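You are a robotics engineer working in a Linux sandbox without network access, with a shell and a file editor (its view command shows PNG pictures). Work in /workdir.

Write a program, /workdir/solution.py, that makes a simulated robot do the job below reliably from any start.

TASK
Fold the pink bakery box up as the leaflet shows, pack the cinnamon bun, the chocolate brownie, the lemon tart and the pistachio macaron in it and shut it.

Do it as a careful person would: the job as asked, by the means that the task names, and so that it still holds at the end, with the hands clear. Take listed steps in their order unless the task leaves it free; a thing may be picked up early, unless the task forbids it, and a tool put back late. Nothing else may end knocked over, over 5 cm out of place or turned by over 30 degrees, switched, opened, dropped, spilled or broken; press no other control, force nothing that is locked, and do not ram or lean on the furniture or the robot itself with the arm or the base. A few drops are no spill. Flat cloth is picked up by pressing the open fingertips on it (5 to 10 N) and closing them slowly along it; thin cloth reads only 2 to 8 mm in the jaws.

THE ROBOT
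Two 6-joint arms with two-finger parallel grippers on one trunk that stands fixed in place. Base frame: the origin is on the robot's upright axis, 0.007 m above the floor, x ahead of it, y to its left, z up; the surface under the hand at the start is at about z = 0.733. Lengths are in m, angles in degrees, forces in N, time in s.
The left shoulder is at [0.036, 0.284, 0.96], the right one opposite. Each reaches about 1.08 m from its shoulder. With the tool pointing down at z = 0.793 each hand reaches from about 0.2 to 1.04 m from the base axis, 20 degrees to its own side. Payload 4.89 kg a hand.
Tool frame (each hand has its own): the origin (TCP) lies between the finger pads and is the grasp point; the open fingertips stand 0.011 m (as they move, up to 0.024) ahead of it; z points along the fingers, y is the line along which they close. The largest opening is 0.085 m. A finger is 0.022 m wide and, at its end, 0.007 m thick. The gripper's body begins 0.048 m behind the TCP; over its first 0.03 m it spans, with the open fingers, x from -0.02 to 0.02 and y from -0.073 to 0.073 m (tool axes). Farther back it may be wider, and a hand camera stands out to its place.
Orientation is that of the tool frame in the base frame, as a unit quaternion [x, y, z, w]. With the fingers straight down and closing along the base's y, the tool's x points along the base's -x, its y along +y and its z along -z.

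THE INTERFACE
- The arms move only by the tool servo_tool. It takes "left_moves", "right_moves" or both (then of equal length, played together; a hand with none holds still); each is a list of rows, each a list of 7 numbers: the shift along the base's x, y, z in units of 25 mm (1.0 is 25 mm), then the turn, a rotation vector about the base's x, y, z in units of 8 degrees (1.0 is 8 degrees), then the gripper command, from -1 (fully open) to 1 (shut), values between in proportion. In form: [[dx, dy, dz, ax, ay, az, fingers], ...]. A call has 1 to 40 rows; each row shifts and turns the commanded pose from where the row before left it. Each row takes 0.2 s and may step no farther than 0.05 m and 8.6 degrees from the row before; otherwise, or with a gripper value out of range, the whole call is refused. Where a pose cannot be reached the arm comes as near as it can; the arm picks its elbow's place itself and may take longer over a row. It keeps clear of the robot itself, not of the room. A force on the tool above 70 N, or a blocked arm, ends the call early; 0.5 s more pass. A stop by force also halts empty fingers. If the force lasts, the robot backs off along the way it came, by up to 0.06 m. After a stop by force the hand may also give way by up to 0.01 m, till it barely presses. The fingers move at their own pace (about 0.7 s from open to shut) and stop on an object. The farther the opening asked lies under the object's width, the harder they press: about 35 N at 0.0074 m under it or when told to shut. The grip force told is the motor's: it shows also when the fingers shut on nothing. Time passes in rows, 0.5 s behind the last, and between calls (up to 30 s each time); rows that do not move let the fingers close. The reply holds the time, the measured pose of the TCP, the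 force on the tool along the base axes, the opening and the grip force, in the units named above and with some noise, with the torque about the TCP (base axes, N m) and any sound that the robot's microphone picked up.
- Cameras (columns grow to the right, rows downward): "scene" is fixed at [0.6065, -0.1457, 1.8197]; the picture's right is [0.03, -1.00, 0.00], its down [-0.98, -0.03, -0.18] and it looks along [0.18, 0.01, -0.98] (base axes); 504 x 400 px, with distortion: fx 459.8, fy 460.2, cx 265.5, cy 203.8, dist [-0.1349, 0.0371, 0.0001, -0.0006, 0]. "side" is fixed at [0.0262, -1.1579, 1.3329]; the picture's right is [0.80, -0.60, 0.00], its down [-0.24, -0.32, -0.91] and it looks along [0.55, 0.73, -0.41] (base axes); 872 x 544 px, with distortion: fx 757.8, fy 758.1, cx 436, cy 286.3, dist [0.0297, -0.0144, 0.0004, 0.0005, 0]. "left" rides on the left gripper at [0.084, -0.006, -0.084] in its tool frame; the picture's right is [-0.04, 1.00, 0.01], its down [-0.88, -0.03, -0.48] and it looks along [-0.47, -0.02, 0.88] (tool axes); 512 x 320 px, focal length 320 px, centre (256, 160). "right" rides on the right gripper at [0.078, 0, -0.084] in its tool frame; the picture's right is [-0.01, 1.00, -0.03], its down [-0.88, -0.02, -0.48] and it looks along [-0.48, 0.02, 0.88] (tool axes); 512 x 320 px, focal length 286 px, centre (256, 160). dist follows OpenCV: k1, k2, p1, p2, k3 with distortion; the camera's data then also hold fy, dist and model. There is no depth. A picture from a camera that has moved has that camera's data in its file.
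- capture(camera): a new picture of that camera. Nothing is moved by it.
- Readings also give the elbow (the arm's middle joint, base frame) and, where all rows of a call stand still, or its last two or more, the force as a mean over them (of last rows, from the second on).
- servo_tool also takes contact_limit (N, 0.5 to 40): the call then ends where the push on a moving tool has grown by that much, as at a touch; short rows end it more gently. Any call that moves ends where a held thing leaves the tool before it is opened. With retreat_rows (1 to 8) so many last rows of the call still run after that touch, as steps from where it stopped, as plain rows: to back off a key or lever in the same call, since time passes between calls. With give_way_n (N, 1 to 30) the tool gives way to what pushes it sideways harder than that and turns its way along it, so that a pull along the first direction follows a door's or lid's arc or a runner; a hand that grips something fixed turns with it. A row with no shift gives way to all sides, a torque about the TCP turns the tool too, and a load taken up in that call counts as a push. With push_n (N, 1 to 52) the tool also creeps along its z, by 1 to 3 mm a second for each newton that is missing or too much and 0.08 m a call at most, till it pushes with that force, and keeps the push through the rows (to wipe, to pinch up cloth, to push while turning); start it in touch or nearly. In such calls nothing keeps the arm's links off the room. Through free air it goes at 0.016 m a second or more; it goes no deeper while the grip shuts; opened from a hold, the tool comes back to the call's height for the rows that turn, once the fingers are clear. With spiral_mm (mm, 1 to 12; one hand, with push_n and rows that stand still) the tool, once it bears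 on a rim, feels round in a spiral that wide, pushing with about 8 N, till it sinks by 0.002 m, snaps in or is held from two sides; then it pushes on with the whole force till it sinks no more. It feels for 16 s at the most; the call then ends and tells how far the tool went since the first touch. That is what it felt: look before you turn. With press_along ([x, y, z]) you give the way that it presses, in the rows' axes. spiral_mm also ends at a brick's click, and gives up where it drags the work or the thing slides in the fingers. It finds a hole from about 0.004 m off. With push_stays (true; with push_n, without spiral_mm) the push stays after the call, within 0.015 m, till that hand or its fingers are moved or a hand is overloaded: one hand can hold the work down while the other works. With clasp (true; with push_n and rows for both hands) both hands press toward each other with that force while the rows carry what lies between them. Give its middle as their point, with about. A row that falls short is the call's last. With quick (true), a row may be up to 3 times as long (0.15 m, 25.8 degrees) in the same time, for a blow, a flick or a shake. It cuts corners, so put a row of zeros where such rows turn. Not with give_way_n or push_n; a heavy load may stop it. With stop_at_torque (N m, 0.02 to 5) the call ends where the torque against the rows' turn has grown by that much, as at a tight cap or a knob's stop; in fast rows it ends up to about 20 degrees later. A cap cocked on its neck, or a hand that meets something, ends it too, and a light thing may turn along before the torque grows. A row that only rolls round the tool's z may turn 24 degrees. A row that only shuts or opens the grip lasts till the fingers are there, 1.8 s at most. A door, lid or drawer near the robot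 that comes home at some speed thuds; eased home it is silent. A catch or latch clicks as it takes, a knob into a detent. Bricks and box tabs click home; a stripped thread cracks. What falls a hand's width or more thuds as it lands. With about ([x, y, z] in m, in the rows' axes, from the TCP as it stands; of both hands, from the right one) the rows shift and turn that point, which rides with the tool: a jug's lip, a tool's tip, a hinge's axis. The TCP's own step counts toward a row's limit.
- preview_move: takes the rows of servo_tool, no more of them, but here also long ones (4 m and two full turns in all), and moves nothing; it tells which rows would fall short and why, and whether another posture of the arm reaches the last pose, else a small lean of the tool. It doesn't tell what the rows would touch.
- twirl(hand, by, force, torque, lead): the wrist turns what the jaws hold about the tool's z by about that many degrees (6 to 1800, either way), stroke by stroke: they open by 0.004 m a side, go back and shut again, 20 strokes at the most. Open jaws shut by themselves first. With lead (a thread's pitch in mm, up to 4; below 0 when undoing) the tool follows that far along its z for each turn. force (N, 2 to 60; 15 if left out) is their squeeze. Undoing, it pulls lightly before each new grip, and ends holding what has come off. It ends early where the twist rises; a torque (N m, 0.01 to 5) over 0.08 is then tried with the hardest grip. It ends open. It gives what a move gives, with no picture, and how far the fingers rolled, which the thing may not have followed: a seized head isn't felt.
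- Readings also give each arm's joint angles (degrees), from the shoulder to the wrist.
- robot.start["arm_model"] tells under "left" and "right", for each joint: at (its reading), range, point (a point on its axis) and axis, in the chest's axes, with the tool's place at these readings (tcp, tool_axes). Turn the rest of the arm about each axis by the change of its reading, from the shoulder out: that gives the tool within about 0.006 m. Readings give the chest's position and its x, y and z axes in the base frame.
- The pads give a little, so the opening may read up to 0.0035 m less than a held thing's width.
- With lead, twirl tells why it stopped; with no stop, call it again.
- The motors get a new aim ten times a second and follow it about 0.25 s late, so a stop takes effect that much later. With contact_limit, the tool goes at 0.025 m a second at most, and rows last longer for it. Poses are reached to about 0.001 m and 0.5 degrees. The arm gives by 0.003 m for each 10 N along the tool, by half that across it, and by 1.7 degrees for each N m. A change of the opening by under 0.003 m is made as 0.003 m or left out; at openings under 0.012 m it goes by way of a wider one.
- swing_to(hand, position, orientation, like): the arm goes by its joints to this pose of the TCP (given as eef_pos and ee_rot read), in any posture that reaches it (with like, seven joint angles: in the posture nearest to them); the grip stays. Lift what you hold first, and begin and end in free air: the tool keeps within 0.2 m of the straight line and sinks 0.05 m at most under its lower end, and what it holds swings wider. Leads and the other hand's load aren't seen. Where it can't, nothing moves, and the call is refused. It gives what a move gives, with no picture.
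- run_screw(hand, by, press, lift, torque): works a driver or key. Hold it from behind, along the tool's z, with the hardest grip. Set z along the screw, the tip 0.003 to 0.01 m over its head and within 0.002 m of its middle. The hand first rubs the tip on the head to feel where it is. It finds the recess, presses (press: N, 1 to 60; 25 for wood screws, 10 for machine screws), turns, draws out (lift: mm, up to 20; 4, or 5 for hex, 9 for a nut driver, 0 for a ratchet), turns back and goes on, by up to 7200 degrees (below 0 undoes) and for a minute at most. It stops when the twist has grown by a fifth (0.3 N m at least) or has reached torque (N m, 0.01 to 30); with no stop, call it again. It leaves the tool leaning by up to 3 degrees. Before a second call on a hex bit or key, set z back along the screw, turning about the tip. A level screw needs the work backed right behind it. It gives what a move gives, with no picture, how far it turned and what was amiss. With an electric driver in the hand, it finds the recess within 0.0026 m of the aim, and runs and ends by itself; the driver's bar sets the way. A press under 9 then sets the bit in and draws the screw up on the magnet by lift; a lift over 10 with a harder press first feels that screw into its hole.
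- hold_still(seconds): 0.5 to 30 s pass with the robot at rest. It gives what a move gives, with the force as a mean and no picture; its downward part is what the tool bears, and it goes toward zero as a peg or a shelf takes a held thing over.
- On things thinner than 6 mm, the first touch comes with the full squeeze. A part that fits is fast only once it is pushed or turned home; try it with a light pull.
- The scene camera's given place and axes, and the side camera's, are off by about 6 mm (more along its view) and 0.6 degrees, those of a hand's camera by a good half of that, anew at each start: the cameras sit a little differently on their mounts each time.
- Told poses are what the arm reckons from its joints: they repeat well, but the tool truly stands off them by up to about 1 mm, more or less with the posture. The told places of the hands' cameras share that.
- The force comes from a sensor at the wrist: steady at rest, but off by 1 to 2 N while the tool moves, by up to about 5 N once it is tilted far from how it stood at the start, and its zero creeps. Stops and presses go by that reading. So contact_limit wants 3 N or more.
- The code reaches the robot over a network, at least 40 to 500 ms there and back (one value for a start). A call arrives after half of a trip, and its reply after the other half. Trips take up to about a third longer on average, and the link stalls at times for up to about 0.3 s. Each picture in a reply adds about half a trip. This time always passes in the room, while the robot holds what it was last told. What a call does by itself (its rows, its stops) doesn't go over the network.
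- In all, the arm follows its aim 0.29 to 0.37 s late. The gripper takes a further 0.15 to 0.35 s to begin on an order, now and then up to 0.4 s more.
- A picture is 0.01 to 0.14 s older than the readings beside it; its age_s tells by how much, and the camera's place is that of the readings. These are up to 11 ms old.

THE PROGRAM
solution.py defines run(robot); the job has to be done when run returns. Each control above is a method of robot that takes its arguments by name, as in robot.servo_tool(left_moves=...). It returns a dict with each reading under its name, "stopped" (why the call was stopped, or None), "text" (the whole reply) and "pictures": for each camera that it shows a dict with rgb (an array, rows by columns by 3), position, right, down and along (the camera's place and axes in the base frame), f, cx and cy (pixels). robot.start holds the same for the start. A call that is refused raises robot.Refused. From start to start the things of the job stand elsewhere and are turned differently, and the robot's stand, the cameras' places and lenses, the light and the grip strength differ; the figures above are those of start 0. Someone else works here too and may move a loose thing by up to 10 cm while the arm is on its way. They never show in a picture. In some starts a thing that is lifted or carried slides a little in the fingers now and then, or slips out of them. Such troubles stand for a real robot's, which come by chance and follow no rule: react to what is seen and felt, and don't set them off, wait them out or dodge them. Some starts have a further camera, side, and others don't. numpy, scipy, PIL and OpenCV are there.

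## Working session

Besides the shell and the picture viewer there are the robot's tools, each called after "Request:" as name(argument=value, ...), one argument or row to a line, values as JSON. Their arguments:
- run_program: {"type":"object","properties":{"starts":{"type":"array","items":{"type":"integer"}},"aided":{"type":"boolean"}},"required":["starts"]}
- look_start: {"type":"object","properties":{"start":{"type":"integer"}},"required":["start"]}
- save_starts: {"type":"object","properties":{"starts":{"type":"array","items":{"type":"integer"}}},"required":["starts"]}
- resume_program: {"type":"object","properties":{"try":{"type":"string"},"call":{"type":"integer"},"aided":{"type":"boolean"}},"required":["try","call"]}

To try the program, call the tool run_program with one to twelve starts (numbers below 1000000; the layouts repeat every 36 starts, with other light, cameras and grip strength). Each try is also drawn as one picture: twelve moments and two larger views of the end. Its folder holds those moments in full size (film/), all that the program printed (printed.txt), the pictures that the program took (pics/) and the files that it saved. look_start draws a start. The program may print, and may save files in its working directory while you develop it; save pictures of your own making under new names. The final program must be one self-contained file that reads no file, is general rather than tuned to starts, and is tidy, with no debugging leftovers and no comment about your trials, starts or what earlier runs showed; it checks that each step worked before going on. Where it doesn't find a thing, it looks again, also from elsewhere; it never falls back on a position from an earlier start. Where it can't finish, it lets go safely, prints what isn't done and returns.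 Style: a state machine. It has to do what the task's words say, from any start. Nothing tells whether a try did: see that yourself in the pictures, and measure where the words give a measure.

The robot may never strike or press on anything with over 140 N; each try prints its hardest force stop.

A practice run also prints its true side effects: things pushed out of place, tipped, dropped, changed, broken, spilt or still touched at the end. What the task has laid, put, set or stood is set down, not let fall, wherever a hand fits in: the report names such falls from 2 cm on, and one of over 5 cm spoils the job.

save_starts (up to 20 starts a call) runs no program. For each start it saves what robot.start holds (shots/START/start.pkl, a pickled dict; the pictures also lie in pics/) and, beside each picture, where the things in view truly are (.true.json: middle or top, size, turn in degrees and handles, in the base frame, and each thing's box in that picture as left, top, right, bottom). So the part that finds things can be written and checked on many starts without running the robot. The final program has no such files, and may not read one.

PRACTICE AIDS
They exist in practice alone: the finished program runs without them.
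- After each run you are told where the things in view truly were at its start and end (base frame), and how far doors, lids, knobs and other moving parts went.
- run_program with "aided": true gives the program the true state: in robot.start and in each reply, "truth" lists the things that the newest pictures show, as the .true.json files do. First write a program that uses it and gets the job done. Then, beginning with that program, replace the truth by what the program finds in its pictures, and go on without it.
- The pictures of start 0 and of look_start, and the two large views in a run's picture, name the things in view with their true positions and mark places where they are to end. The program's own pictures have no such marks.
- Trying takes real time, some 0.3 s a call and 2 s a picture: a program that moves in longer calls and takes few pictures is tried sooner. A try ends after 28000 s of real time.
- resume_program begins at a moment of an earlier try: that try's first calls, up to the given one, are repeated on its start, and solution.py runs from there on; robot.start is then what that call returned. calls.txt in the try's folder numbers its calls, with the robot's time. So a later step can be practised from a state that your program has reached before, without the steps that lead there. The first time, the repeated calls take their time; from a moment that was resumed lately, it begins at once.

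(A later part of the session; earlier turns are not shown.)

View /workdir/v/a.png

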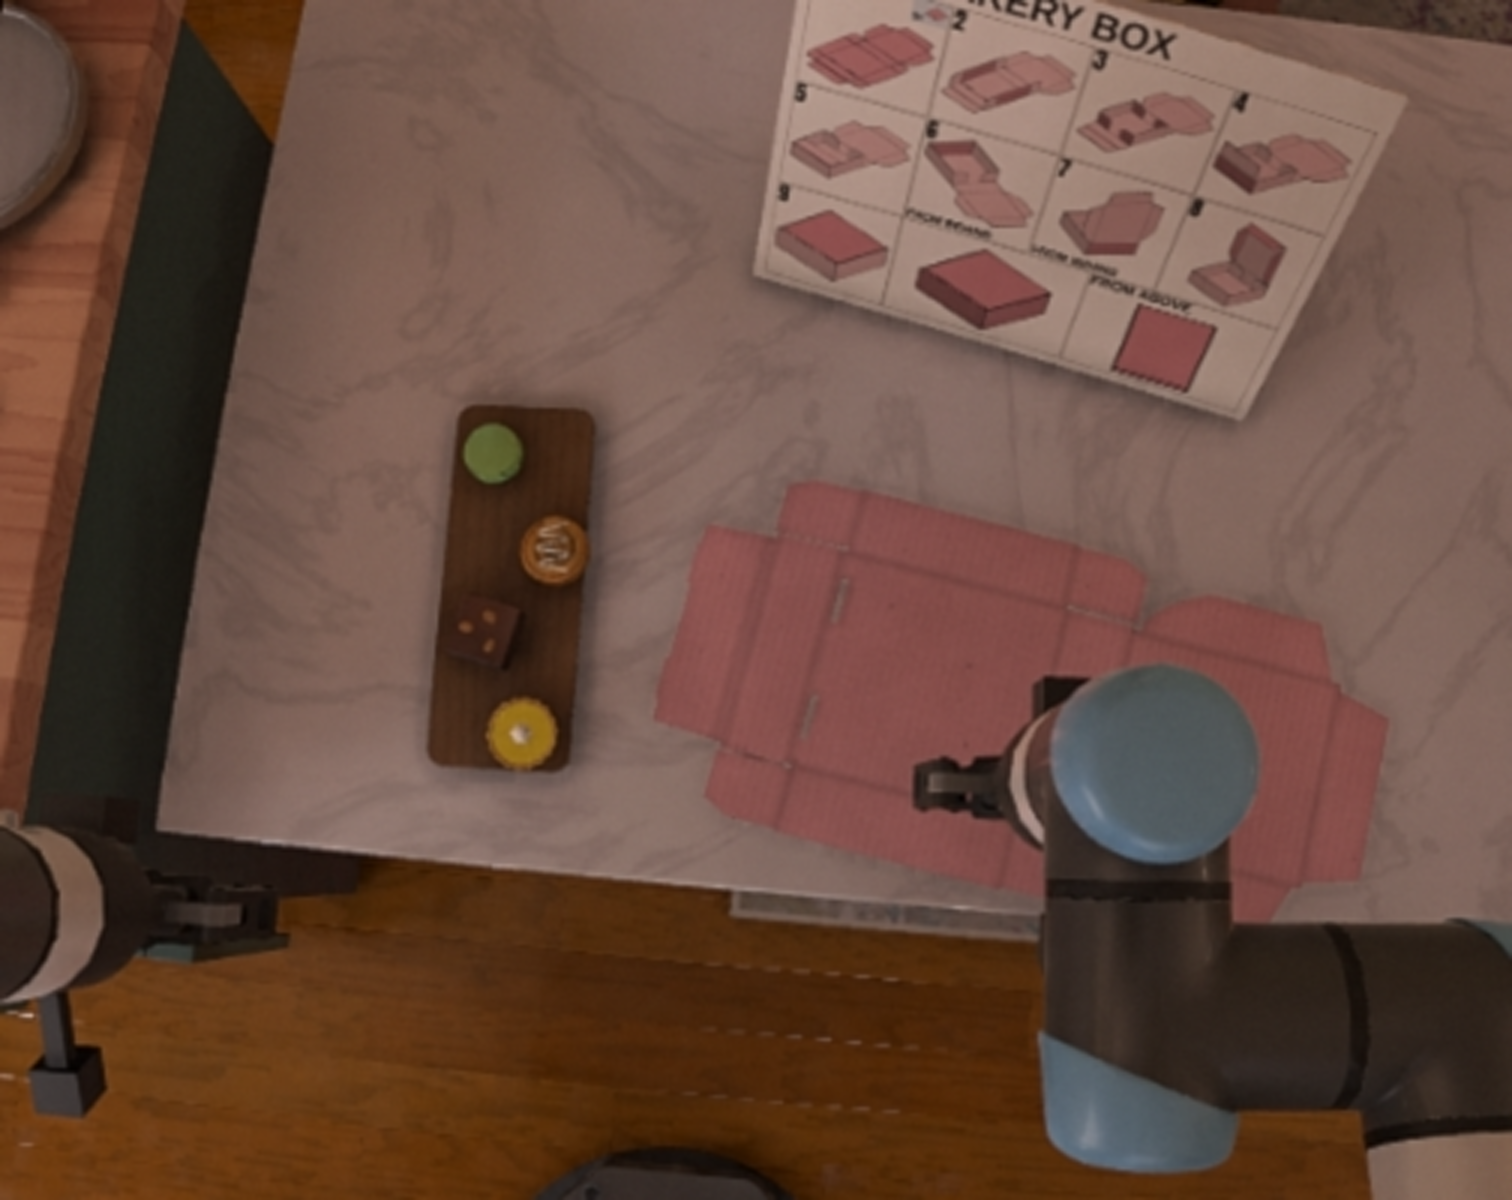

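View /workdir/v/b.png

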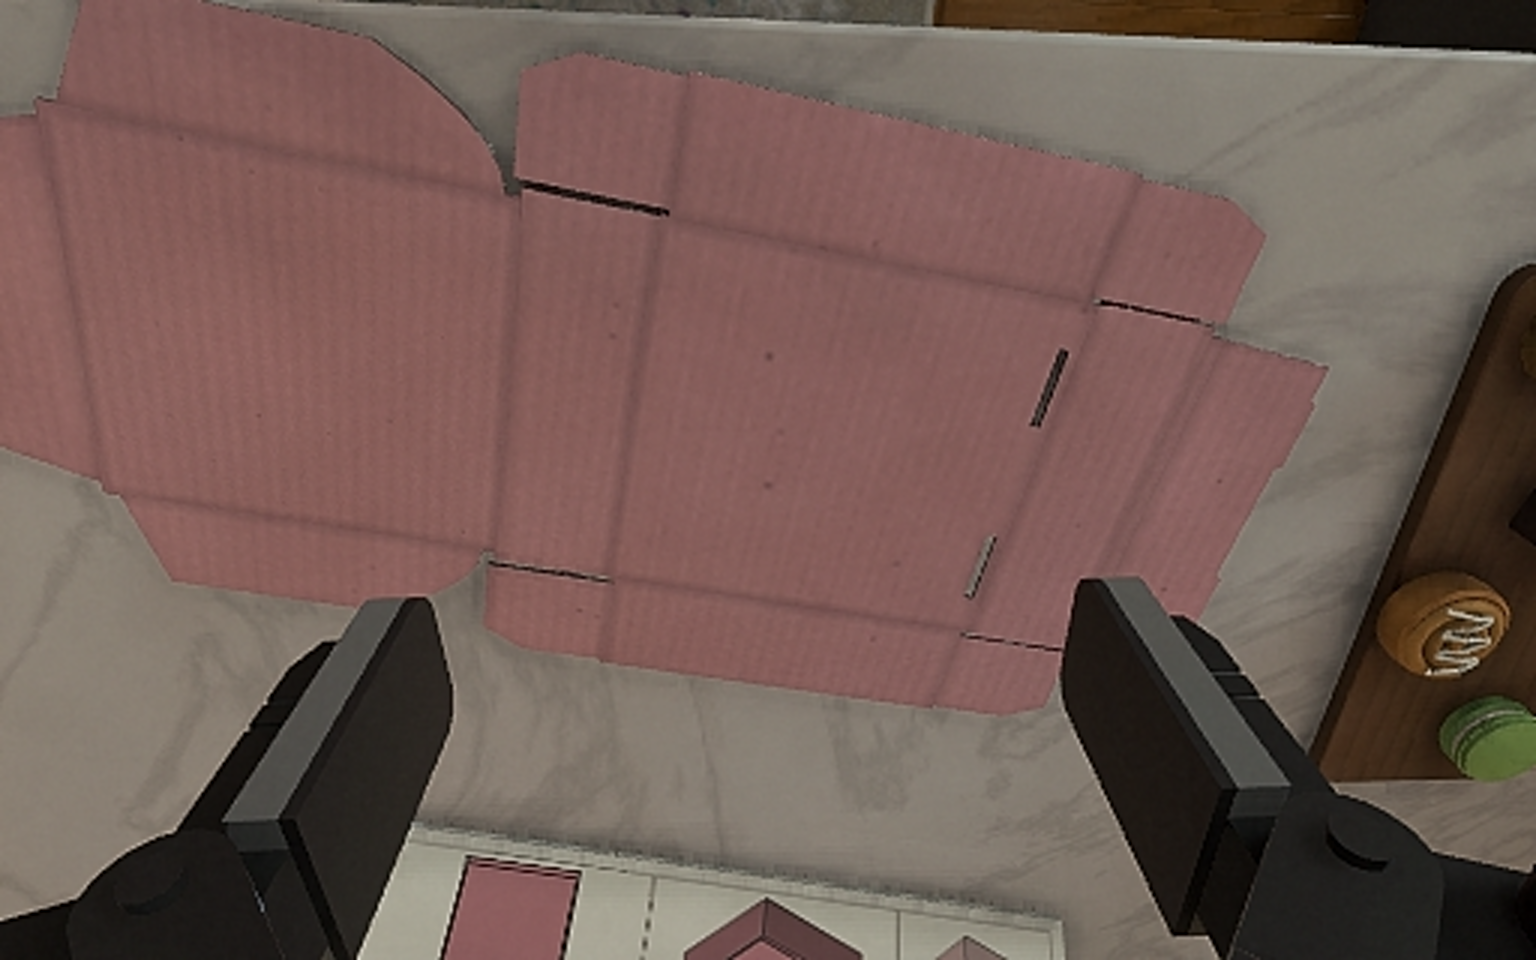

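View /workdir/v/c.png

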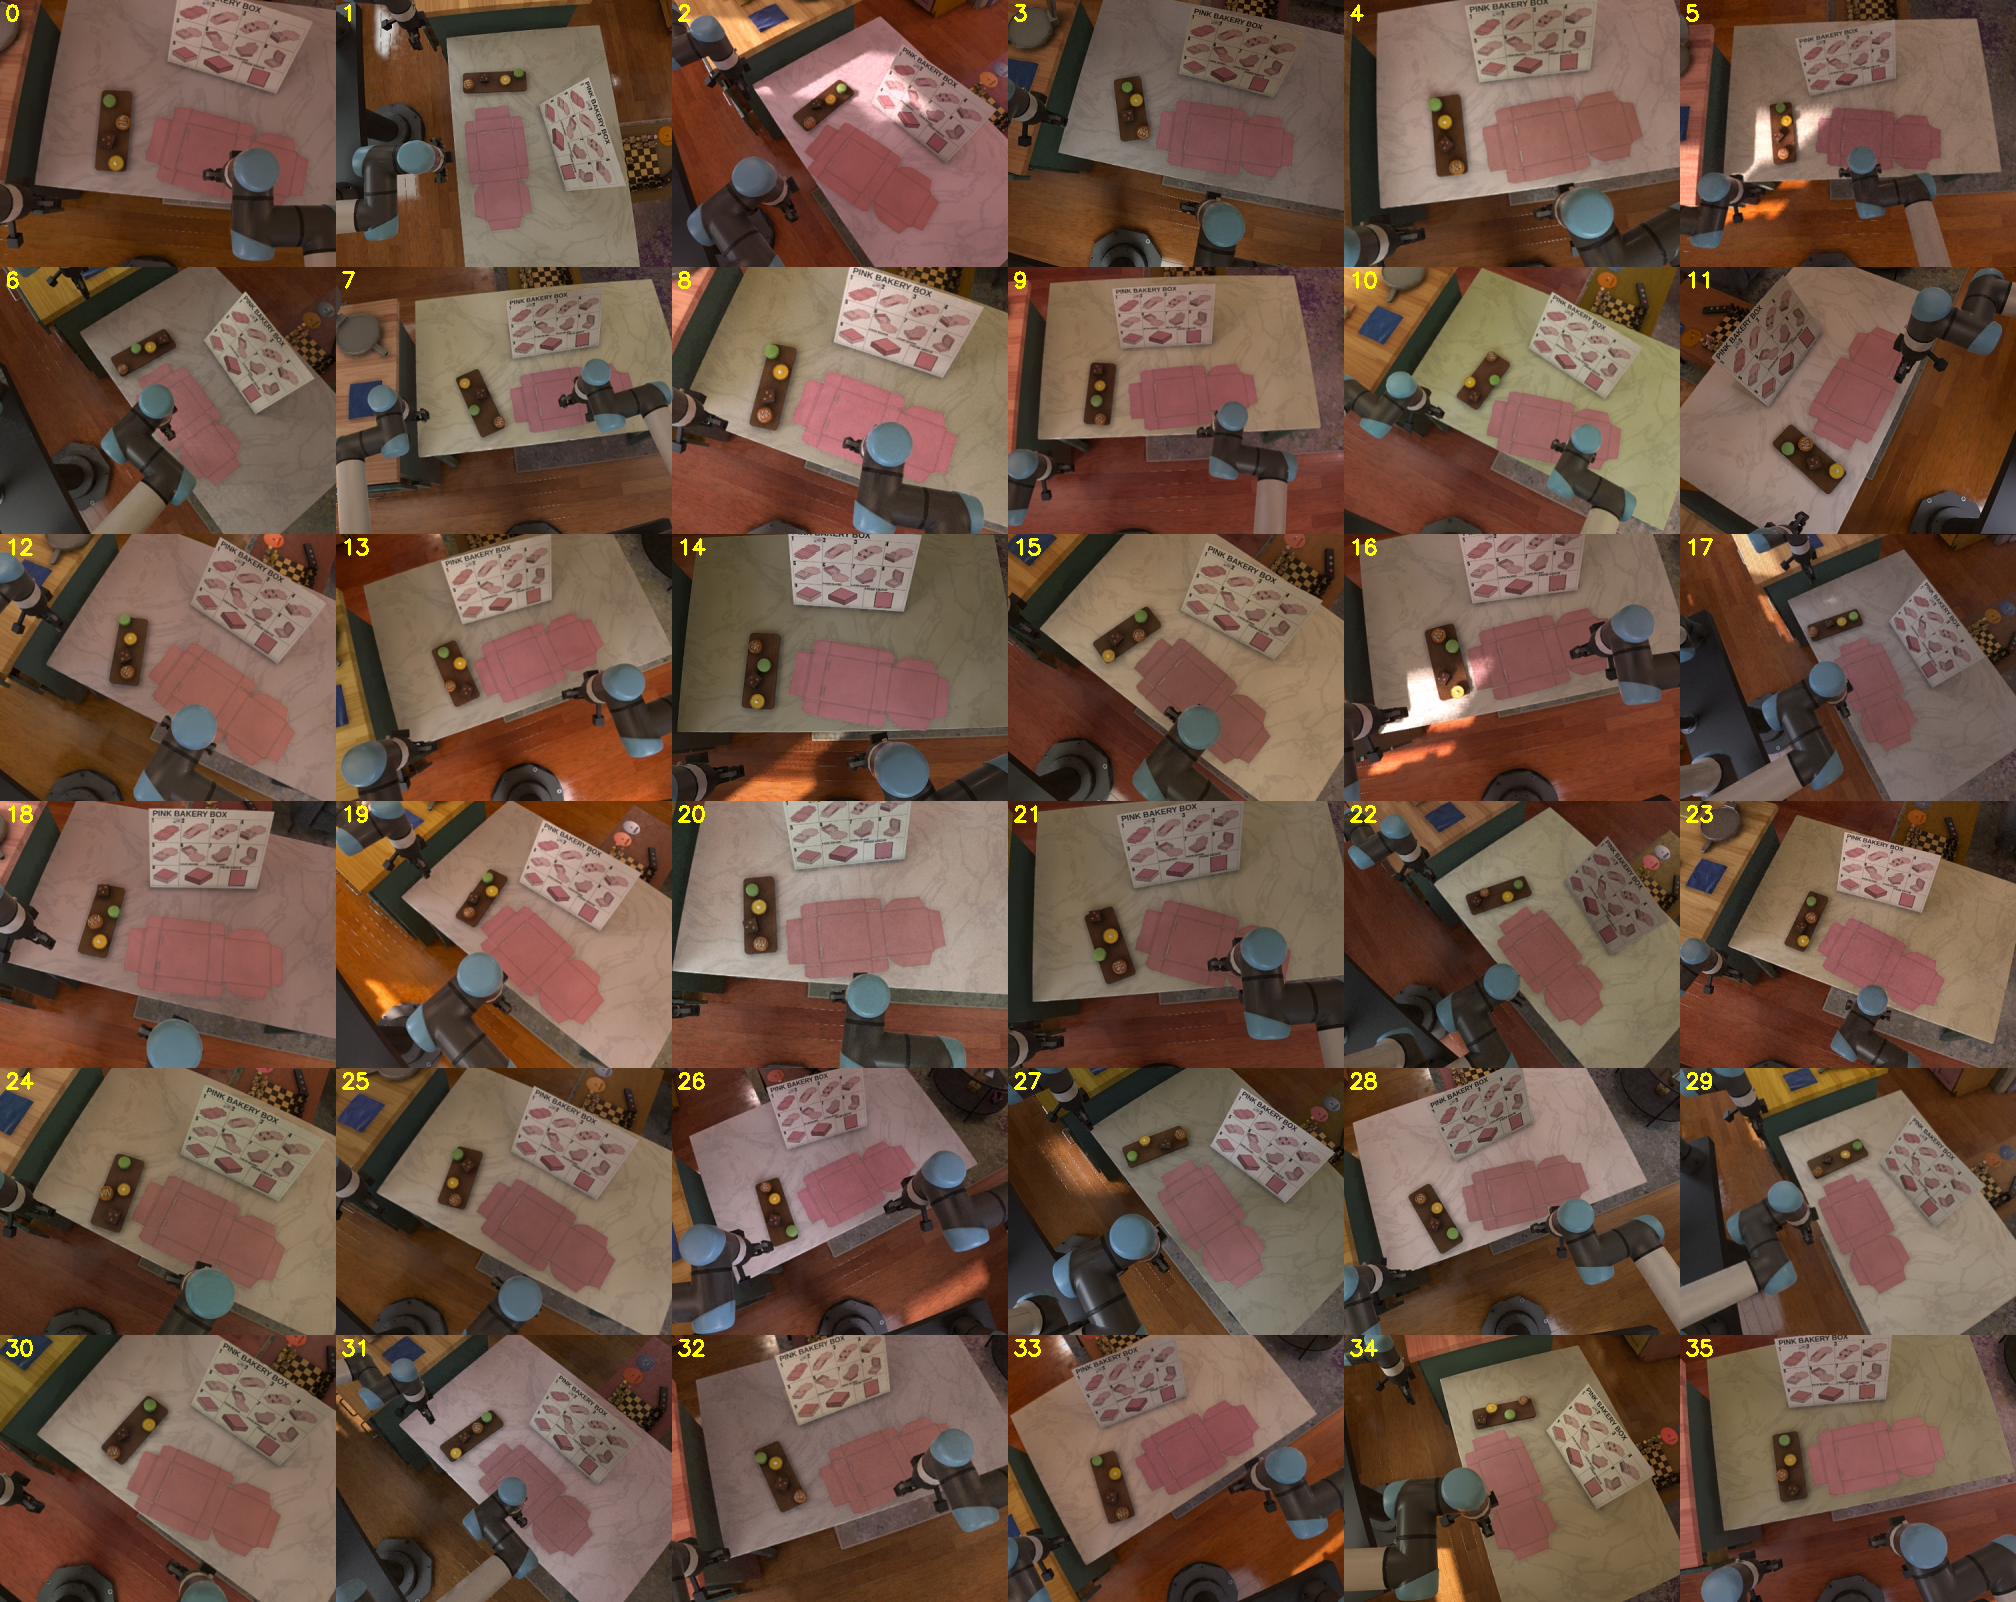

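```bash
cd /workdir; python3 - <<'E'
import json,pickle,numpy as np,collections
A=collections.defaultdict(list)
for i in range(36):
    T={}
    for c in ['scene','side','left','right']:
        for t in json.load(open(f'shots/{i}/pics/000_{c}.true.json'))['things']: T[t['name']]=t
    b=T['pink bakery box']; c=np.array(b['centre'])
    v=np.array(T['pink bakery box front wall']['centre'])-np.array(T['pink bakery box lid']['centre']); v[2]=0; v/=np.linalg.norm(v)
    R=np.array([[v[1],-v[0],0],v,[0,0,1]])
    c[2]=b['foot_top_z'][0]
    for n,t in T.items():
        if 'box' in n:
            for k in ['centre','pivot','top']:
                if k in t: A[n,k].append(R@(np.array(t[k])-c)*1000)
            if 'handles' in t:
                for j,h in enumerate(t['handles']): A[n,'h%d'%j].append(R@(np.array(h)-c)*1000)
            if 'axis' in t: A[n,'axis'].append(R@np.array(t['axis'])); A[n,'now'].append([t['now']]+t['shut_open'])
        if 'size' in t: A[n,'size'].append(np.array(t['size'])*1000)
        if 'foot_top_z' in t: A[n,'z'].append((np.array(t['foot_top_z'])-c[2])*1000)
np.set_printoptions(precision=1,suppress=True)
for k in sorted(A): print(k,len(A[k]),np.mean(A[k],0),np.std(A[k],0))
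E
python3 -c "
import cv2,numpy as np
a=cv2.imread('shots/8/pics/000_scene.png')[0:180,230:480]; b=cv2.imread('shots/0/pics/000_side.png')[120:350,540:790]
cv2.imwrite('v/a.png',cv2.resize(np.vstack([a,b]),None,fx=4,fy=4,interpolation=cv2.INTER_CUBIC))"
```

```text
Traceback (most recent call last):
  File "<stdin>", line 8, in <module>
KeyError: 'pink bakery box lid'
```

View /workdir/v/a.png

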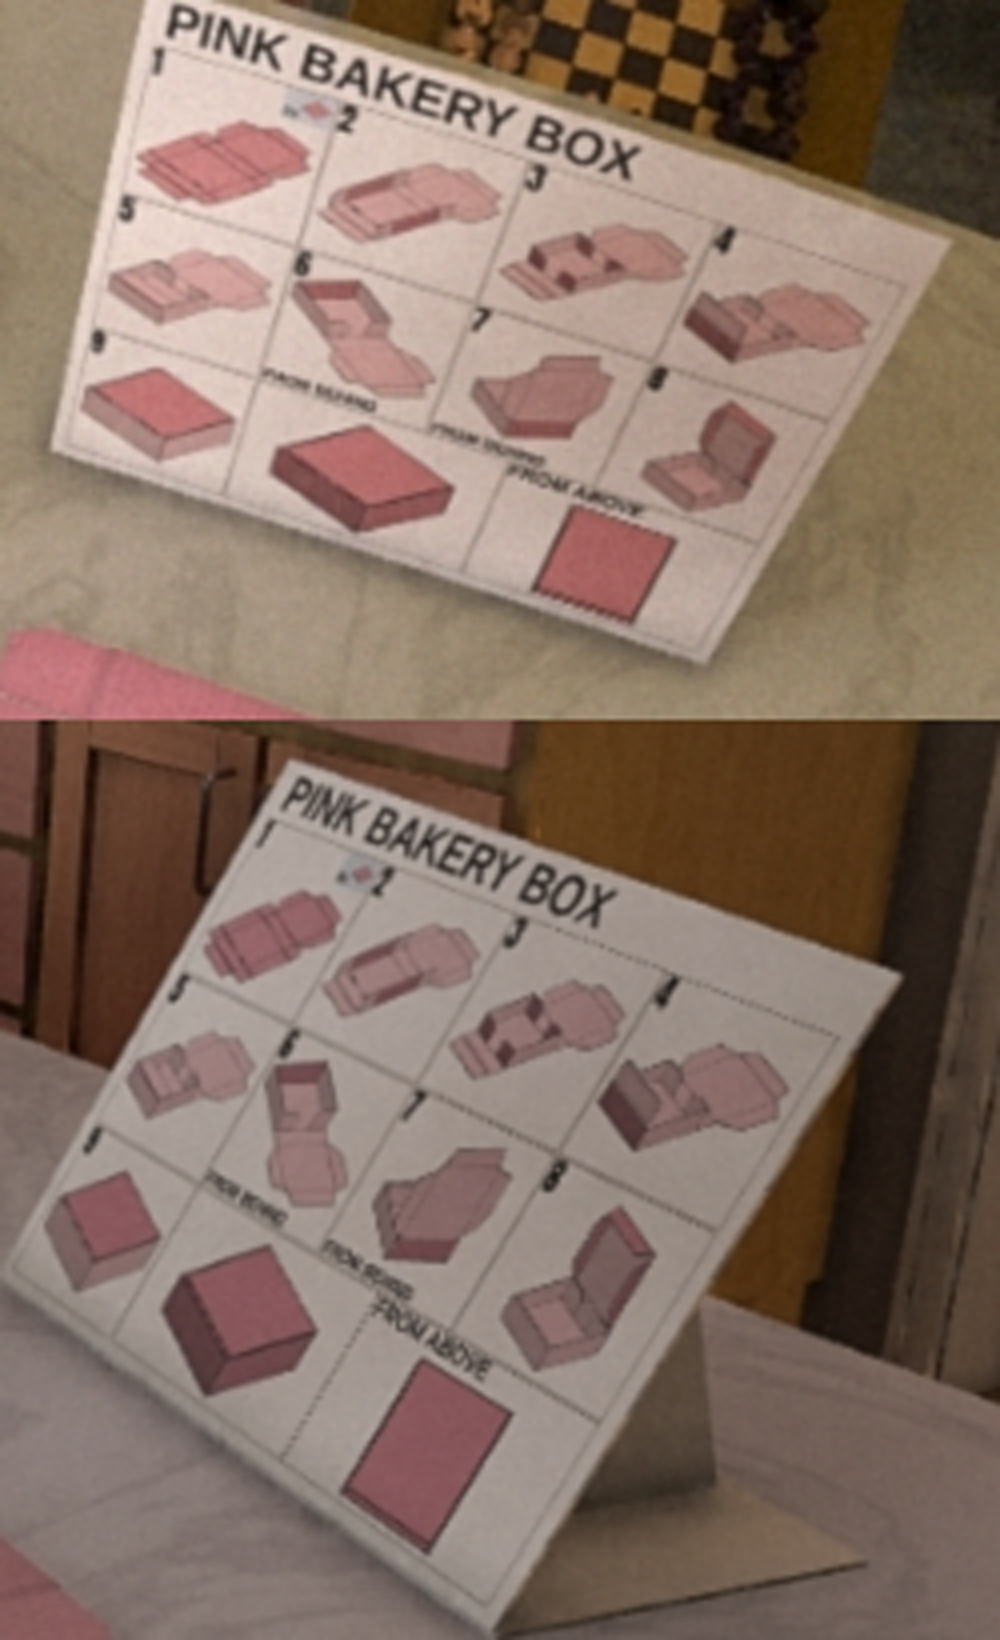

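```bash
cd /workdir; python3 - <<'E'
import json,pickle,numpy as np,collections
A=collections.defaultdict(list)
for i in range(36):
    T={}
    for c in ['scene','side','left','right']:
        for t in json.load(open(f'shots/{i}/pics/000_{c}.true.json'))['things']: T[t['name']]=t
    b=T['pink bakery box']; c=np.array(b['centre'])
    if 'pink bakery box lid' not in T or 'pink bakery box front wall' not in T: print(i,list(T)); continue
    v=np.array(T['pink bakery box front wall']['centre'])-np.array(T['pink bakery box lid']['centre']); v[2]=0; v/=np.linalg.norm(v)
    R=np.array([[v[1],-v[0],0],v,[0,0,1]])
    c[2]=b['foot_top_z'][0]
    for n,t in T.items():
        if 'box' in n:
            for k in ['centre','pivot','top']:
                if k in t: A[n,k].append(R@(np.array(t[k])-c)*1000)
            if 'handles' in t:
                for j,h in enumerate(t['handles']): A[n,'h%d'%j].append(R@(np.array(h)-c)*1000)
            if 'axis' in t: A[n,'axis'].append(R@np.array(t['axis'])); A[n,'now'].append([t['now']]+t['shut_open'])
        if 'size' in t: A[n,'size'].append(np.array(t['size'])*1000)
        if 'foot_top_z' in t: A[n,'z'].append((np.array(t['foot_top_z'])-c[2])*1000)
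np.set_printoptions(precision=1,suppress=True)
for k in sorted(A): print(k,len(A[k]),np.mean(A[k],0),np.std(A[k],0))
E
```

```text
2 ['pink bakery box', 'cinnamon bun', 'pink bakery box inside', 'chocolate brownie', 'lemon tart', 'pistachio macaron', 'pink bakery box right front ear', 'pink bakery box right side', 'pink bakery box right back ear', 'walnut serving board', 'pink bakery box inner wall', 'pink bakery box front wall', 'pink bakery box wall top', 'pink bakery box back wall', 'pink bakery box right lid wing']
3 ['pink bakery box', 'cinnamon bun', 'pink bakery box inside', 'chocolate brownie', 'lemon tart', 'pistachio macaron', 'dish cloth', 'pink bakery box right side', 'pink bakery box right front ear', 'pink bakery box right back ear', 'walnut serving board', 'pink bakery box front wall', 'pink bakery box right lid wing', 'pink bakery box back wall', 'pink bakery box wall top', 'pink bakery box inner wall']
4 ['pink bakery box', 'cinnamon bun', 'pink bakery box inside', 'chocolate brownie', 'lemon tart', 'pistachio macaron', 'pink bakery box right side', 'pink bakery box right front ear', 'pink bakery box right back ear', 'pink bakery box front wall', 'pink bakery box wall top', 'pink bakery box back wall', 'pink bakery box inner wall', 'pink bakery box right lid wing']
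7 ['pink bakery box', 'cinnamon bun', 'pink bakery box inside', 'chocolate brownie', 'lemon tart', 'pistachio macaron', 'dish cloth', 'pink bakery box right side', 'pink bakery box right back ear', 'pink bakery box right front ear', 'pink bakery box back wall', 'pink bakery box front wall', 'pink bakery box wall top', 'pink bakery box inner wall', 'pink bakery box right lid wing', 'walnut serving board']
9 ['pink bakery box', 'cinnamon bun', 'pink bakery box inside', 'chocolate brownie', 'lemon tart', 'pistachio macaron', 'pink bakery box right back ear', 'pink bakery box right side', 'pink bakery box right lid wing', 'pink bakery box back wall', 'pink bakery box right front ear', 'pink bakery box lid']
10 ['pink bakery box', 'cinnamon bun', 'pink bakery box inside', 'chocolate brownie', 'lemon tart', 'pistachio macaron', 'pink bakery box right back ear', 'pink bakery box right lid wing', 'pink bakery box back wall', 'pink bakery box right side', 'pink bakery box lid', 'pink bakery box inner wall', 'pink bakery box left back ear', 'pink bakery box lid flap', 'pink bakery box wall top', 'pink bakery box right front ear']
16 ['pink bakery box', 'cinnamon bun', 'pink bakery box inside', 'chocolate brownie', 'lemon tart', 'pistachio macaron', 'pink bakery box right back ear', 'pink bakery box right lid wing', 'pink bakery box back wall', 'pink bakery box lid', 'pink bakery box right side', 'pink bakery box lid flap', 'pink bakery box left lid wing', 'pink bakery box left back ear', 'pink bakery box left side', 'walnut serving board']
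18 ['pink bakery box', 'cinnamon bun', 'pink bakery box inside', 'chocolate brownie', 'lemon tart', 'pistachio macaron', 'walnut serving board', 'pink bakery box right side', 'pink bakery box right front ear', 'pink bakery box inner wall', 'pink bakery box right back ear', 'pink bakery box wall top', 'pink bakery box front wall', 'pink bakery box right lid wing', 'pink bakery box left front ear', 'pink bakery box back wall']
19 ['pink bakery box', 'cinnamon bun', 'pink bakery box inside', 'chocolate brownie', 'lemon tart', 'pistachio macaron', 'pink bakery box right back ear', 'pink bakery box right side', 'walnut serving board', 'pink bakery box right lid wing', 'pink bakery box right front ear', 'dish cloth', 'pink bakery box back wall', 'pink bakery box inner wall', 'pink bakery box wall top', 'pink bakery box lid']
21 ['pink bakery box', 'cinnamon bun', 'pink bakery box inside', 'chocolate brownie', 'lemon tart', 'pistachio macaron', 'pink bakery box right back ear', 'pink bakery box back wall', 'pink bakery box right lid wing', 'pink bakery box right side', 'pink bakery box lid', 'pink bakery box left back ear', 'pink bakery box left lid wing', 'pink bakery box right front ear', 'pink bakery box left side', 'pink bakery box lid flap']
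23 ['pink bakery box', 'cinnamon bun', 'pink bakery box inside', 'chocolate brownie', 'lemon tart', 'pistachio macaron', 'pink bakery box right back ear', 'pink bakery box right lid wing', 'pink bakery box right side', 'pink bakery box back wall', 'pink bakery box lid', 'pink bakery box right front ear']
27 ['pink bakery box', 'cinnamon bun', 'pink bakery box inside', 'chocolate brownie', 'lemon tart', 'pistachio macaron', 'pink bakery box right back ear', 'walnut serving board', 'pink bakery box right side', 'pink bakery box right lid wing', 'pink bakery box right front ear', 'pink bakery box back wall', 'dish cloth', 'pink bakery box lid']
34 ['pink bakery box', 'cinnamon bun', 'pink bakery box inside', 'chocolate brownie', 'lemon tart', 'pistachio macaron', 'pink bakery box right lid wing', 'pink bakery box right back ear', 'pink bakery box lid', 'pink bakery box back wall', 'pink bakery box right front ear', 'pink bakery box lid flap', 'pink bakery box right side', 'pink bakery box inner wall', 'pink bakery box left lid wing', 'pink bakery box left back ear']
35 ['pink bakery box', 'cinnamon bun', 'pink bakery box inside', 'chocolate brownie', 'lemon tart', 'pistachio macaron', 'pink bakery box right side', 'pink bakery box right back ear', 'pink bakery box right front ear', 'walnut serving board', 'pink bakery box right lid wing']
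('arepa press', 'size') 1 [177. 263.  37.] [0. 0. 0.]
('arepa press', 'z') 1 [160. 198.] [0. 0.]
('chocolate brownie', 'size') 22 [46.2 46.2 24.5] [2.1 2.1 1. ]
('chocolate brownie', 'z') 22 [11.8 36.2] [0.7 1.1]
('cinnamon bun', 'size') 22 [51.1 49.9 27.7] [2.3 2.2 1.5]
('cinnamon bun', 'z') 22 [11.8 39.6] [0.7 1.7]
('lemon tart', 'size') 22 [52.9 51.6 21.2] [2.3 2.1 1.2]
('lemon tart', 'z') 22 [11.8 32.9] [0.7 1.1]
('pink bakery box', 'centre') 22 [0.  0.  1.4] [0.  0.  0.5]
('pink bakery box', 'size') 22 [173. 183.   3.] [0. 0. 0.]
('pink bakery box', 'z') 22 [0. 3.] [0. 0.]
('pink bakery box back wall', 'axis') 22 [-1. -0.  0.] [0. 0. 0.]
('pink bakery box back wall', 'centre') 22 [   0.  -118.2    1.4] [0.4 0.4 0.5]
('pink bakery box back wall', 'now') 22 [ 0. 90.  0.] [0. 0. 0.]
('pink bakery box back wall', 'pivot') 22 [  0.  -91.5   1.4] [0.4 0.3 0.5]
('pink bakery box front wall', 'axis') 22 [1. 0. 0.] [0. 0. 0.]
('pink bakery box front wall', 'centre') 22 [  0.  118.4   1.4] [0.3 0.4 0.5]
('pink bakery box front wall', 'now') 22 [ 0. 90.  0.] [0. 0. 0.]
('pink bakery box front wall', 'pivot') 22 [-0.  91.6  1.4] [0.5 0.4 0.5]
('pink bakery box inner wall', 'axis') 9 [1. 0. 0.] [0. 0. 0.]
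('pink bakery box inner wall', 'centre') 9 [ -0.2 177.7   1.3] [0.6 0.6 0.5]
('pink bakery box inner wall', 'h0') 9 [ -0.2 195.7   1.3] [0.5 0.5 0.5]
('pink bakery box inner wall', 'now') 9 [ 0. 90.  0.] [0. 0. 0.]
('pink bakery box inner wall', 'pivot') 9 [ -0.2 151.6   1.3] [0.3 0.4 0.5]
('pink bakery box inside', 'size') 22 [146. 146.] [0. 0.]
('pink bakery box inside', 'top') 22 [-0.1 -1.6  3. ] [0.4 0.5 0. ]
('pink bakery box left back ear', 'axis') 5 [-1.  0.  0.] [0. 0. 0.]
('pink bakery box left back ear', 'centre') 5 [ 113.1 -117.7    1.6] [0.3 0.4 0.5]
('pink bakery box left back ear', 'h0') 5 [ 102.6 -140.     1.6] [0.2 0.3 0.5]
('pink bakery box left back ear', 'now') 5 [ 0. 90.  0.] [0. 0. 0.]
('pink bakery box left back ear', 'pivot') 5 [113.7 -88.    1.6] [0.2 0.3 0.5]
('pink bakery box left side', 'axis') 7 [ 0. -1.  0.] [0. 0. 0.]
('pink bakery box left side', 'centre') 7 [113.1  -0.1   1.1] [0.3 0.3 0.3]
('pink bakery box left side', 'now') 7 [ 0. 90.  0.] [0. 0. 0.]
('pink bakery box left side', 'pivot') 7 [86.3 -0.   1.1] [0.2 0.3 0.3]
('pink bakery box lid', 'axis') 22 [-1. -0.  0.] [0. 0. 0.]
('pink bakery box lid', 'centre') 22 [   0.  -231.2    1.4] [0.3 0.5 0.5]
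('pink bakery box lid', 'now') 22 [ 0. 90.  0.] [0. 0. 0.]
('pink bakery box lid', 'pivot') 22 [   0.  -144.6    1.4] [0.4 0.4 0.5]
('pink bakery box right back ear', 'axis') 22 [-1. -0.  0.] [0. 0. 0.]
('pink bakery box right back ear', 'centre') 22 [-112.9 -117.5    1.4] [0.4 0.4 0.5]
('pink bakery box right back ear', 'h0') 22 [-108.7 -140.2    1.4] [0.4 0.4 0.5]
('pink bakery box right back ear', 'now') 22 [ 0. 90.  0.] [0. 0. 0.]
('pink bakery box right back ear', 'pivot') 22 [-113.8  -88.2    1.4] [0.4 0.4 0.5]
('pink bakery box right front ear', 'axis') 22 [1. 0. 0.] [0. 0. 0.]
('pink bakery box right front ear', 'centre') 22 [-112.9  117.6    1.4] [0.4 0.4 0.5]
('pink bakery box right front ear', 'h0') 22 [-108.8  140.2    1.4] [0.4 0.4 0.5]
('pink bakery box right front ear', 'now') 22 [ 0. 90.  0.] [0. 0. 0.]
('pink bakery box right front ear', 'pivot') 22 [-113.7   88.2    1.4] [0.4 0.4 0.5]
('pink bakery box right lid wing', 'axis') 22 [-0.  1.  0.] [0. 0. 0.]
('pink bakery box right lid wing', 'centre') 22 [-102.8 -234.8    1.4] [0.5 0.4 0.5]
('pink bakery box right lid wing', 'h0') 22 [-119.  -247.1    1.4] [0.5 0.4 0.5]
('pink bakery box right lid wing', 'now') 22 [ 0. 90.  0.] [0. 0. 0.]
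('pink bakery box right lid wing', 'pivot') 22 [ -81.9 -231.4    1.4] [0.5 0.4 0.5]
('pink bakery box right side', 'axis') 22 [-0.  1.  0.] [0. 0. 0.]
('pink bakery box right side', 'centre') 22 [-113.2    0.1    1.4] [0.4 0.3 0.5]
('pink bakery box right side', 'now') 22 [ 0. 90.  0.] [0. 0. 0.]
('pink bakery box right side', 'pivot') 22 [-86.5  -0.    1.4] [0.4 0.5 0.5]
('pink bakery box wall top', 'axis') 17 [1. 0. 0.] [0. 0. 0.]
('pink bakery box wall top', 'centre') 17 [ -0.1 148.2   1.4] [0.4 0.4 0.5]
('pink bakery box wall top', 'now') 17 [ 0. 90.  0.] [0. 0. 0.]
('pink bakery box wall top', 'pivot') 17 [ -0.1 144.6   1.4] [0.6 0.4 0.5]
('pistachio macaron', 'size') 22 [46.7 45.5 26.1] [2.1 2.1 1.3]
('pistachio macaron', 'z') 22 [11.8 37.9] [0.7 1.2]
('walnut serving board', 'size') 13 [111.4 295.5  11.8] [ 6.8 13.5  0.7]
('walnut serving board', 'z') 13 [ 0. 12.] [0.  0.7]
```

```bash
mkdir -p /workdir/dev; cd /workdir/dev; cat > lib0.py <<'E'
import numpy as np, cv2, pickle, os, time
from scipy.spatial.transform import Rotation as Rot
np.set_printoptions(precision=4, suppress=True, linewidth=200)
HANDS = ('left', 'right')
DOWN = Rot.from_quat([0, 1, 0, 0])
def rx(a): return Rot.from_euler('x', a, degrees=True)
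def ry(a): return Rot.from_euler('y', a, degrees=True)
def rz(a): return Rot.from_euler('z', a, degrees=True)

class Arms:
    def __init__(s, robot):
        s.robot = robot; s.last = robot.start; s.n = 0
        s.gap = {h: s.last[h + '_finger_gap'] for h in HANDS}
        for h in HANDS:
            if s.gap[h] < 0.002: s.gap[h] = 0
    def pos(s, h): return np.array(s.last[h + '_eef_pos'])
    def rot(s, h): return Rot.from_quat(s.last[h + '_ee_rot'])
    def force(s, h): return np.array(s.last[h + '_wrist_force'])
    def rows(s, h, wps, step, turn):
        p, r, g = s.pos(h), s.rot(h), s.gap[h]; out = []
        for w in wps:
            q = p if w[0] is None else np.array(w[0], float); t = r if w[1] is None else w[1]
            g2 = g if len(w) < 3 or w[2] is None else w[2]
            rv = (t * r.inv()).as_rotvec(degrees=True)
            n = max(1, int(np.ceil(np.linalg.norm(q - p) / step)), int(np.ceil(np.linalg.norm(rv) / turn)))
            if len(w) > 3: n = max(n, w[3])
            for i in range(n):
                gi = g + (g2 - g) * (i + 1) / n
                out.append([*((q - p) / n / 0.025), *(rv / n / 8), float(np.clip(1 - 2 * gi / 0.085, -1, 1))])
            p, r, g = q, t, g2
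        s.gap[h] = g
        return [[float(x) for x in row] for row in out]
    def go(s, step=0.04, turn=8.0, **kw):
        R = {h: s.rows(h, kw.pop(h), step, turn) for h in HANDS if h in kw}
        n = max(len(r) for r in R.values())
        for h in R: R[h] += [[0] * 6 + [R[h][-1][6]]] * (n - len(R[h]))
        for i in range(0, n, 40):
            s.last = s.robot.servo_tool(**{h + '_moves': R[h][i:i + 40] for h in R}, **kw); s.n += 1
            print('#', s.n, 't', s.last['clock'], *[f"{h[0]} {s.pos(h)} F{s.force(h)} g{s.last[h+'_finger_gap']}/{s.last[h+'_finger_force']}" for h in R], s.last['stopped'] or '', [l for l in s.last['text'].split('\n') if 'sound' in l or 'hear' in l] or '')
            if s.last['stopped']: break
        return s.last
    def cap(s, cam):
        r = s.robot.capture(camera=cam); s.n += 1
        print('#', s.n, 'capture', cam)
        return r
E
cat > e1.py <<'E'
def run(robot):
    print(os.getcwd(), os.listdir('.'))
    A = Arms(robot)
    print([t['name'] for t in robot.start['truth']])
    t=time.time()
    r = A.go(right=[([0.92, -0.27, 1.0], rz(-17) * ry(-20) * DOWN)])
    print(r['text']); print(r.keys(), r['pictures'].keys(), time.time()-t); print([t['name'] for t in r.get('truth',[])])
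    t=time.time()
    r = A.cap('right'); print(r['text'], r.keys(), time.time()-t); print([t['name'] for t in r.get('truth',[])])
    for dy in (0.1,-0.1):
        A.go(right=[(np.array([0.99, -0.29, 0.94])+rz(-17).apply([0,dy,0]), rz(-17) * ry(-25) * DOWN)])
        A.cap('right')
    B = lambda u,v,w: np.array([0.749,-0.244,0.733]) + rz(-13).apply([u,v,w])
    for v in (0.1,-0.08,-0.26):
        A.go(right=[(B(0.03,v,0.17), rz(-13) * ry(28) * DOWN)])
        r=A.cap('right'); print([t['name'] for t in r.get('truth',[])])
    A.go(right=[([0.6, -0.05, 1.03], rz(90) * ry(-60) * DOWN)], left=[([0.6,0.12,1.0], rz(90)*DOWN)])
    A.cap('right'); A.cap('side')
    A.go(left=[(None,None,0.0),(None,None,0.0,5)])
    A.cap('right')
    A.go(left=[(None,DOWN,0.0)])
    A.cap('right')
E
cat lib0.py e1.py > ../solution.py
```

```text
(no output)
```

Request:
run_program(
  starts=[0],
  aided=true,
)

```text
start 0: the program ran to its end; ended at 25 s after 19 calls; force stops 0; side effects: none; picture: runs/003_start0/film.png
truly, at the start (base frame, m): pink bakery box middle [0.749, -0.244, 0.734], turned 167.0 degrees; cinnamon bun middle [0.841, 0.051, 0.758], turned -176.0 degrees; pink bakery box inside top [0.748, -0.246, 0.736], turned 167.0 degrees; chocolate brownie middle [0.775, 0.102, 0.756], turned -14.0 degrees; lemon tart middle [0.697, 0.066, 0.755], turned -113.0 degrees; pistachio macaron middle [0.918, 0.107, 0.757], turned 52.0 degrees; pink bakery box right side middle [0.638, -0.219, 0.734], turned to 0.0 degrees (shut 90.0, open 0.0); pink bakery box right back ear middle [0.613, -0.334, 0.734], turned to 0.0 degrees (shut 90.0, open 0.0); pink bakery box back wall middle [0.723, -0.359, 0.734], turned to -0.0 degrees (shut 90.0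, open 0.0); pink bakery box right front ear middle [0.664, -0.105, 0.734], turned to -0.0 degrees (shut 90.0, open 0.0); pink bakery box right lid wing middle [0.597, -0.451, 0.734], turned to 0.0 degrees (shut 90.0, open 0.0); pink bakery box lid middle [0.698, -0.47, 0.734], turned to 0.0 degrees (shut 90.0, open 0.0); pink bakery box front wall middle [0.775, -0.129, 0.734], turned to -0.0 degrees (shut 90.0, open 0.0); pink bakery box left side middle [0.859, -0.269, 0.734], turned to 0.0 degrees (shut 90.0, open 0.0); pink bakery box left back ear middle [0.833, -0.384, 0.734], turned to 0.0 degrees (shut 90.0, open 0.0); pink bakery box wall top middle [0.781, -0.1, 0.734], turned to -0.0 degrees (shut 90.0, open 0.0)
truly, at the end (base frame, m): pink bakery box middle [0.749, -0.244, 0.734], turned 167.0 degrees; cinnamon bun middle [0.841, 0.051, 0.758], turned -176.0 degrees; pink bakery box inside top [0.748, -0.246, 0.736], turned 167.0 degrees; chocolate brownie middle [0.775, 0.102, 0.756], turned -14.0 degrees; lemon tart middle [0.697, 0.066, 0.755], turned -113.0 degrees; pistachio macaron middle [0.918, 0.107, 0.757], turned 52.0 degrees; pink bakery box right front ear middle [0.664, -0.105, 0.734], turned to -0.0 degrees (shut 90.0, open 0.0); walnut serving board middle [0.817, 0.088, 0.738], turned -91.0 degrees; pink bakery box right side middle [0.638, -0.219, 0.734], turned to 0.0 degrees (shut 90.0, open 0.0); pink bakery box wall top middle [0.781, -0.1, 0.734], turned to -0.0 degrees (shut 90.0, open 0.0); pink bakery box inner wall middle [0.788, -0.071, 0.734], turned to -0.0 degrees (shut 90.0, open 0.0); pink bakery box front wall middle [0.775, -0.129, 0.734], turned to -0.0 degrees (shut 90.0, open 0.0); pink bakery box right back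 ear middle [0.613, -0.334, 0.734], turned to 0.0 degrees (shut 90.0, open 0.0); pink bakery box left front ear middle [0.885, -0.154, 0.734], turned to -0.0 degrees (shut 90.0, open 0.0); pink bakery box back wall middle [0.723, -0.359, 0.734], turned to -0.0 degrees (shut 90.0, open 0.0); pink bakery box left side middle [0.859, -0.269, 0.734], turned to 0.0 degrees (shut 90.0, open 0.0)
truly, parts that move: pink bakery box right side turns from 90 (shut) to 0 (open) degrees: 0 at the start, 0 to 0 on the way, 0 at the end; pink bakery box right back ear turns from 90 (shut) to 0 (open) degrees: 0 at the start, 0 to 0 on the way, 0 at the end; pink bakery box back wall turns from 90 (shut) to 0 (open) degrees: -0 at the start, -0 to -0 on the way, -0 at the end; pink bakery box right front ear turns from 90 (shut) to 0 (open) degrees: -0 at the start, -0 to -0 on the way, -0 at the end; pink bakery box right lid wing turns from 90 (shut) to 0 (open) degrees: 0 at the start, 0 to 0 on the way, 0 at the end; pink bakery box lid turns from 90 (shut) to 0 (open) degrees: 0 at the start, 0 to 0 on the way, 0 at the end; pink bakery box front wall turns from 90 (shut) to 0 (open) degrees: -0 at the start, -0 to -0 on the way, -0 at the end; pink bakery box left side turns from 90 (shut) to 0 (open) degrees: 0 at the start, 0 to 0 on the way, 0 at the end
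, 'taken', 'truth', 'pictures']) 0.5226421356201172
['pink bakery box', 'cinnamon bun', 'pink bakery box inside', 'chocolate brownie', 'lemon tart', 'pistachio macaron', 'bakery box leaflet', 'pink bakery box left side', 'pink bakery box left front ear', 'pink bakery box left back ear', 'pink bakery box front wall', 'pink bakery box back wall', 'pink bakery box wall top', 'pink bakery box inner wall', 'pink bakery box left lid wing', 'pink bakery box right side']
# 3 t 4.7 r [ 1.0196 -0.1958  0.9402] F[ 0.2  0.2 -1.7] g0.0851/0.1  
# 4 capture right
# 5 t 7.5 r [ 0.9599 -0.3851  0.9398] F[ 0.3  0.7 -1.4] g0.0851/0.1  
# 6 capture right
# 7 t 10.0 r [ 0.8013 -0.1519  0.9046] F[0.1 0.4 2.7] g0.0851/0.1  
# 8 capture right
['pink bakery box', 'cinnamon bun', 'pink bakery box inside', 'chocolate brownie', 'lemon tart', 'pistachio macaron', 'pink bakery box front wall', 'pink bakery box wall top', 'pink bakery box inner wall', 'pink bakery box left front ear', 'pink bakery box left side', 'pink bakery box right front ear', 'pink bakery box right side', 'pink bakery box back wall', 'pink bakery box left back ear', 'walnut serving board']
# 9 t 12.1 r [ 0.7604 -0.3298  0.9017] F[0.2 1.1 2.7] g0.0851/0.0  
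# 10 capture right
['pink bakery box', 'cinnamon bun', 'pink bakery box inside', 'chocolate brownie', 'lemon tart', 'pistachio macaron', 'pink bakery box back wall', 'pink bakery box left back ear', 'pink bakery box left side', 'pink bakery box right back ear', 'pink bakery box lid', 'pink bakery box right side', 'pink bakery box left lid wing', 'pink bakery box front wall', 'pink bakery box right lid wing', 'pink bakery box left front ear']
# 11 t 14.0 r [ 0.7192 -0.5048  0.9038] F[0.3 0.6 2.4] g0.0851/0.0  
# 12 capture right
['pink bakery box', 'cinnamon bun', 'pink bakery box inside', 'chocolate brownie', 'lemon tart', 'pistachio macaron', 'pink bakery box lid', 'pink bakery box left lid wing', 'pink bakery box lid flap', 'pink bakery box right lid wing', 'pink bakery box back wall', 'pink bakery box left back ear', 'pink bakery box right back ear', 'pink bakery box left side', 'pink bakery box right side', 'walnut serving board']
# 13 t 18.1 l [0.6002 0.1202 0.9994] F[0.  0.3 0.6] g0.0851/0.0 r [ 0.6007 -0.0493  1.0298] F[ 3.1 -0.2 -0.1] g0.0851/0.0  
# 14 capture right
# 15 capture side
# 16 t 21.4 l [0.6001 0.12   0.9994] F[-0.4  0.6  0.6] g0.0/27.4  
# 17 capture right
# 18 t 24.7 l [0.6    0.1199 0.9996] F[-0.3 -0.3  0.1] g0.0/27.0  
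# 19 capture right
```

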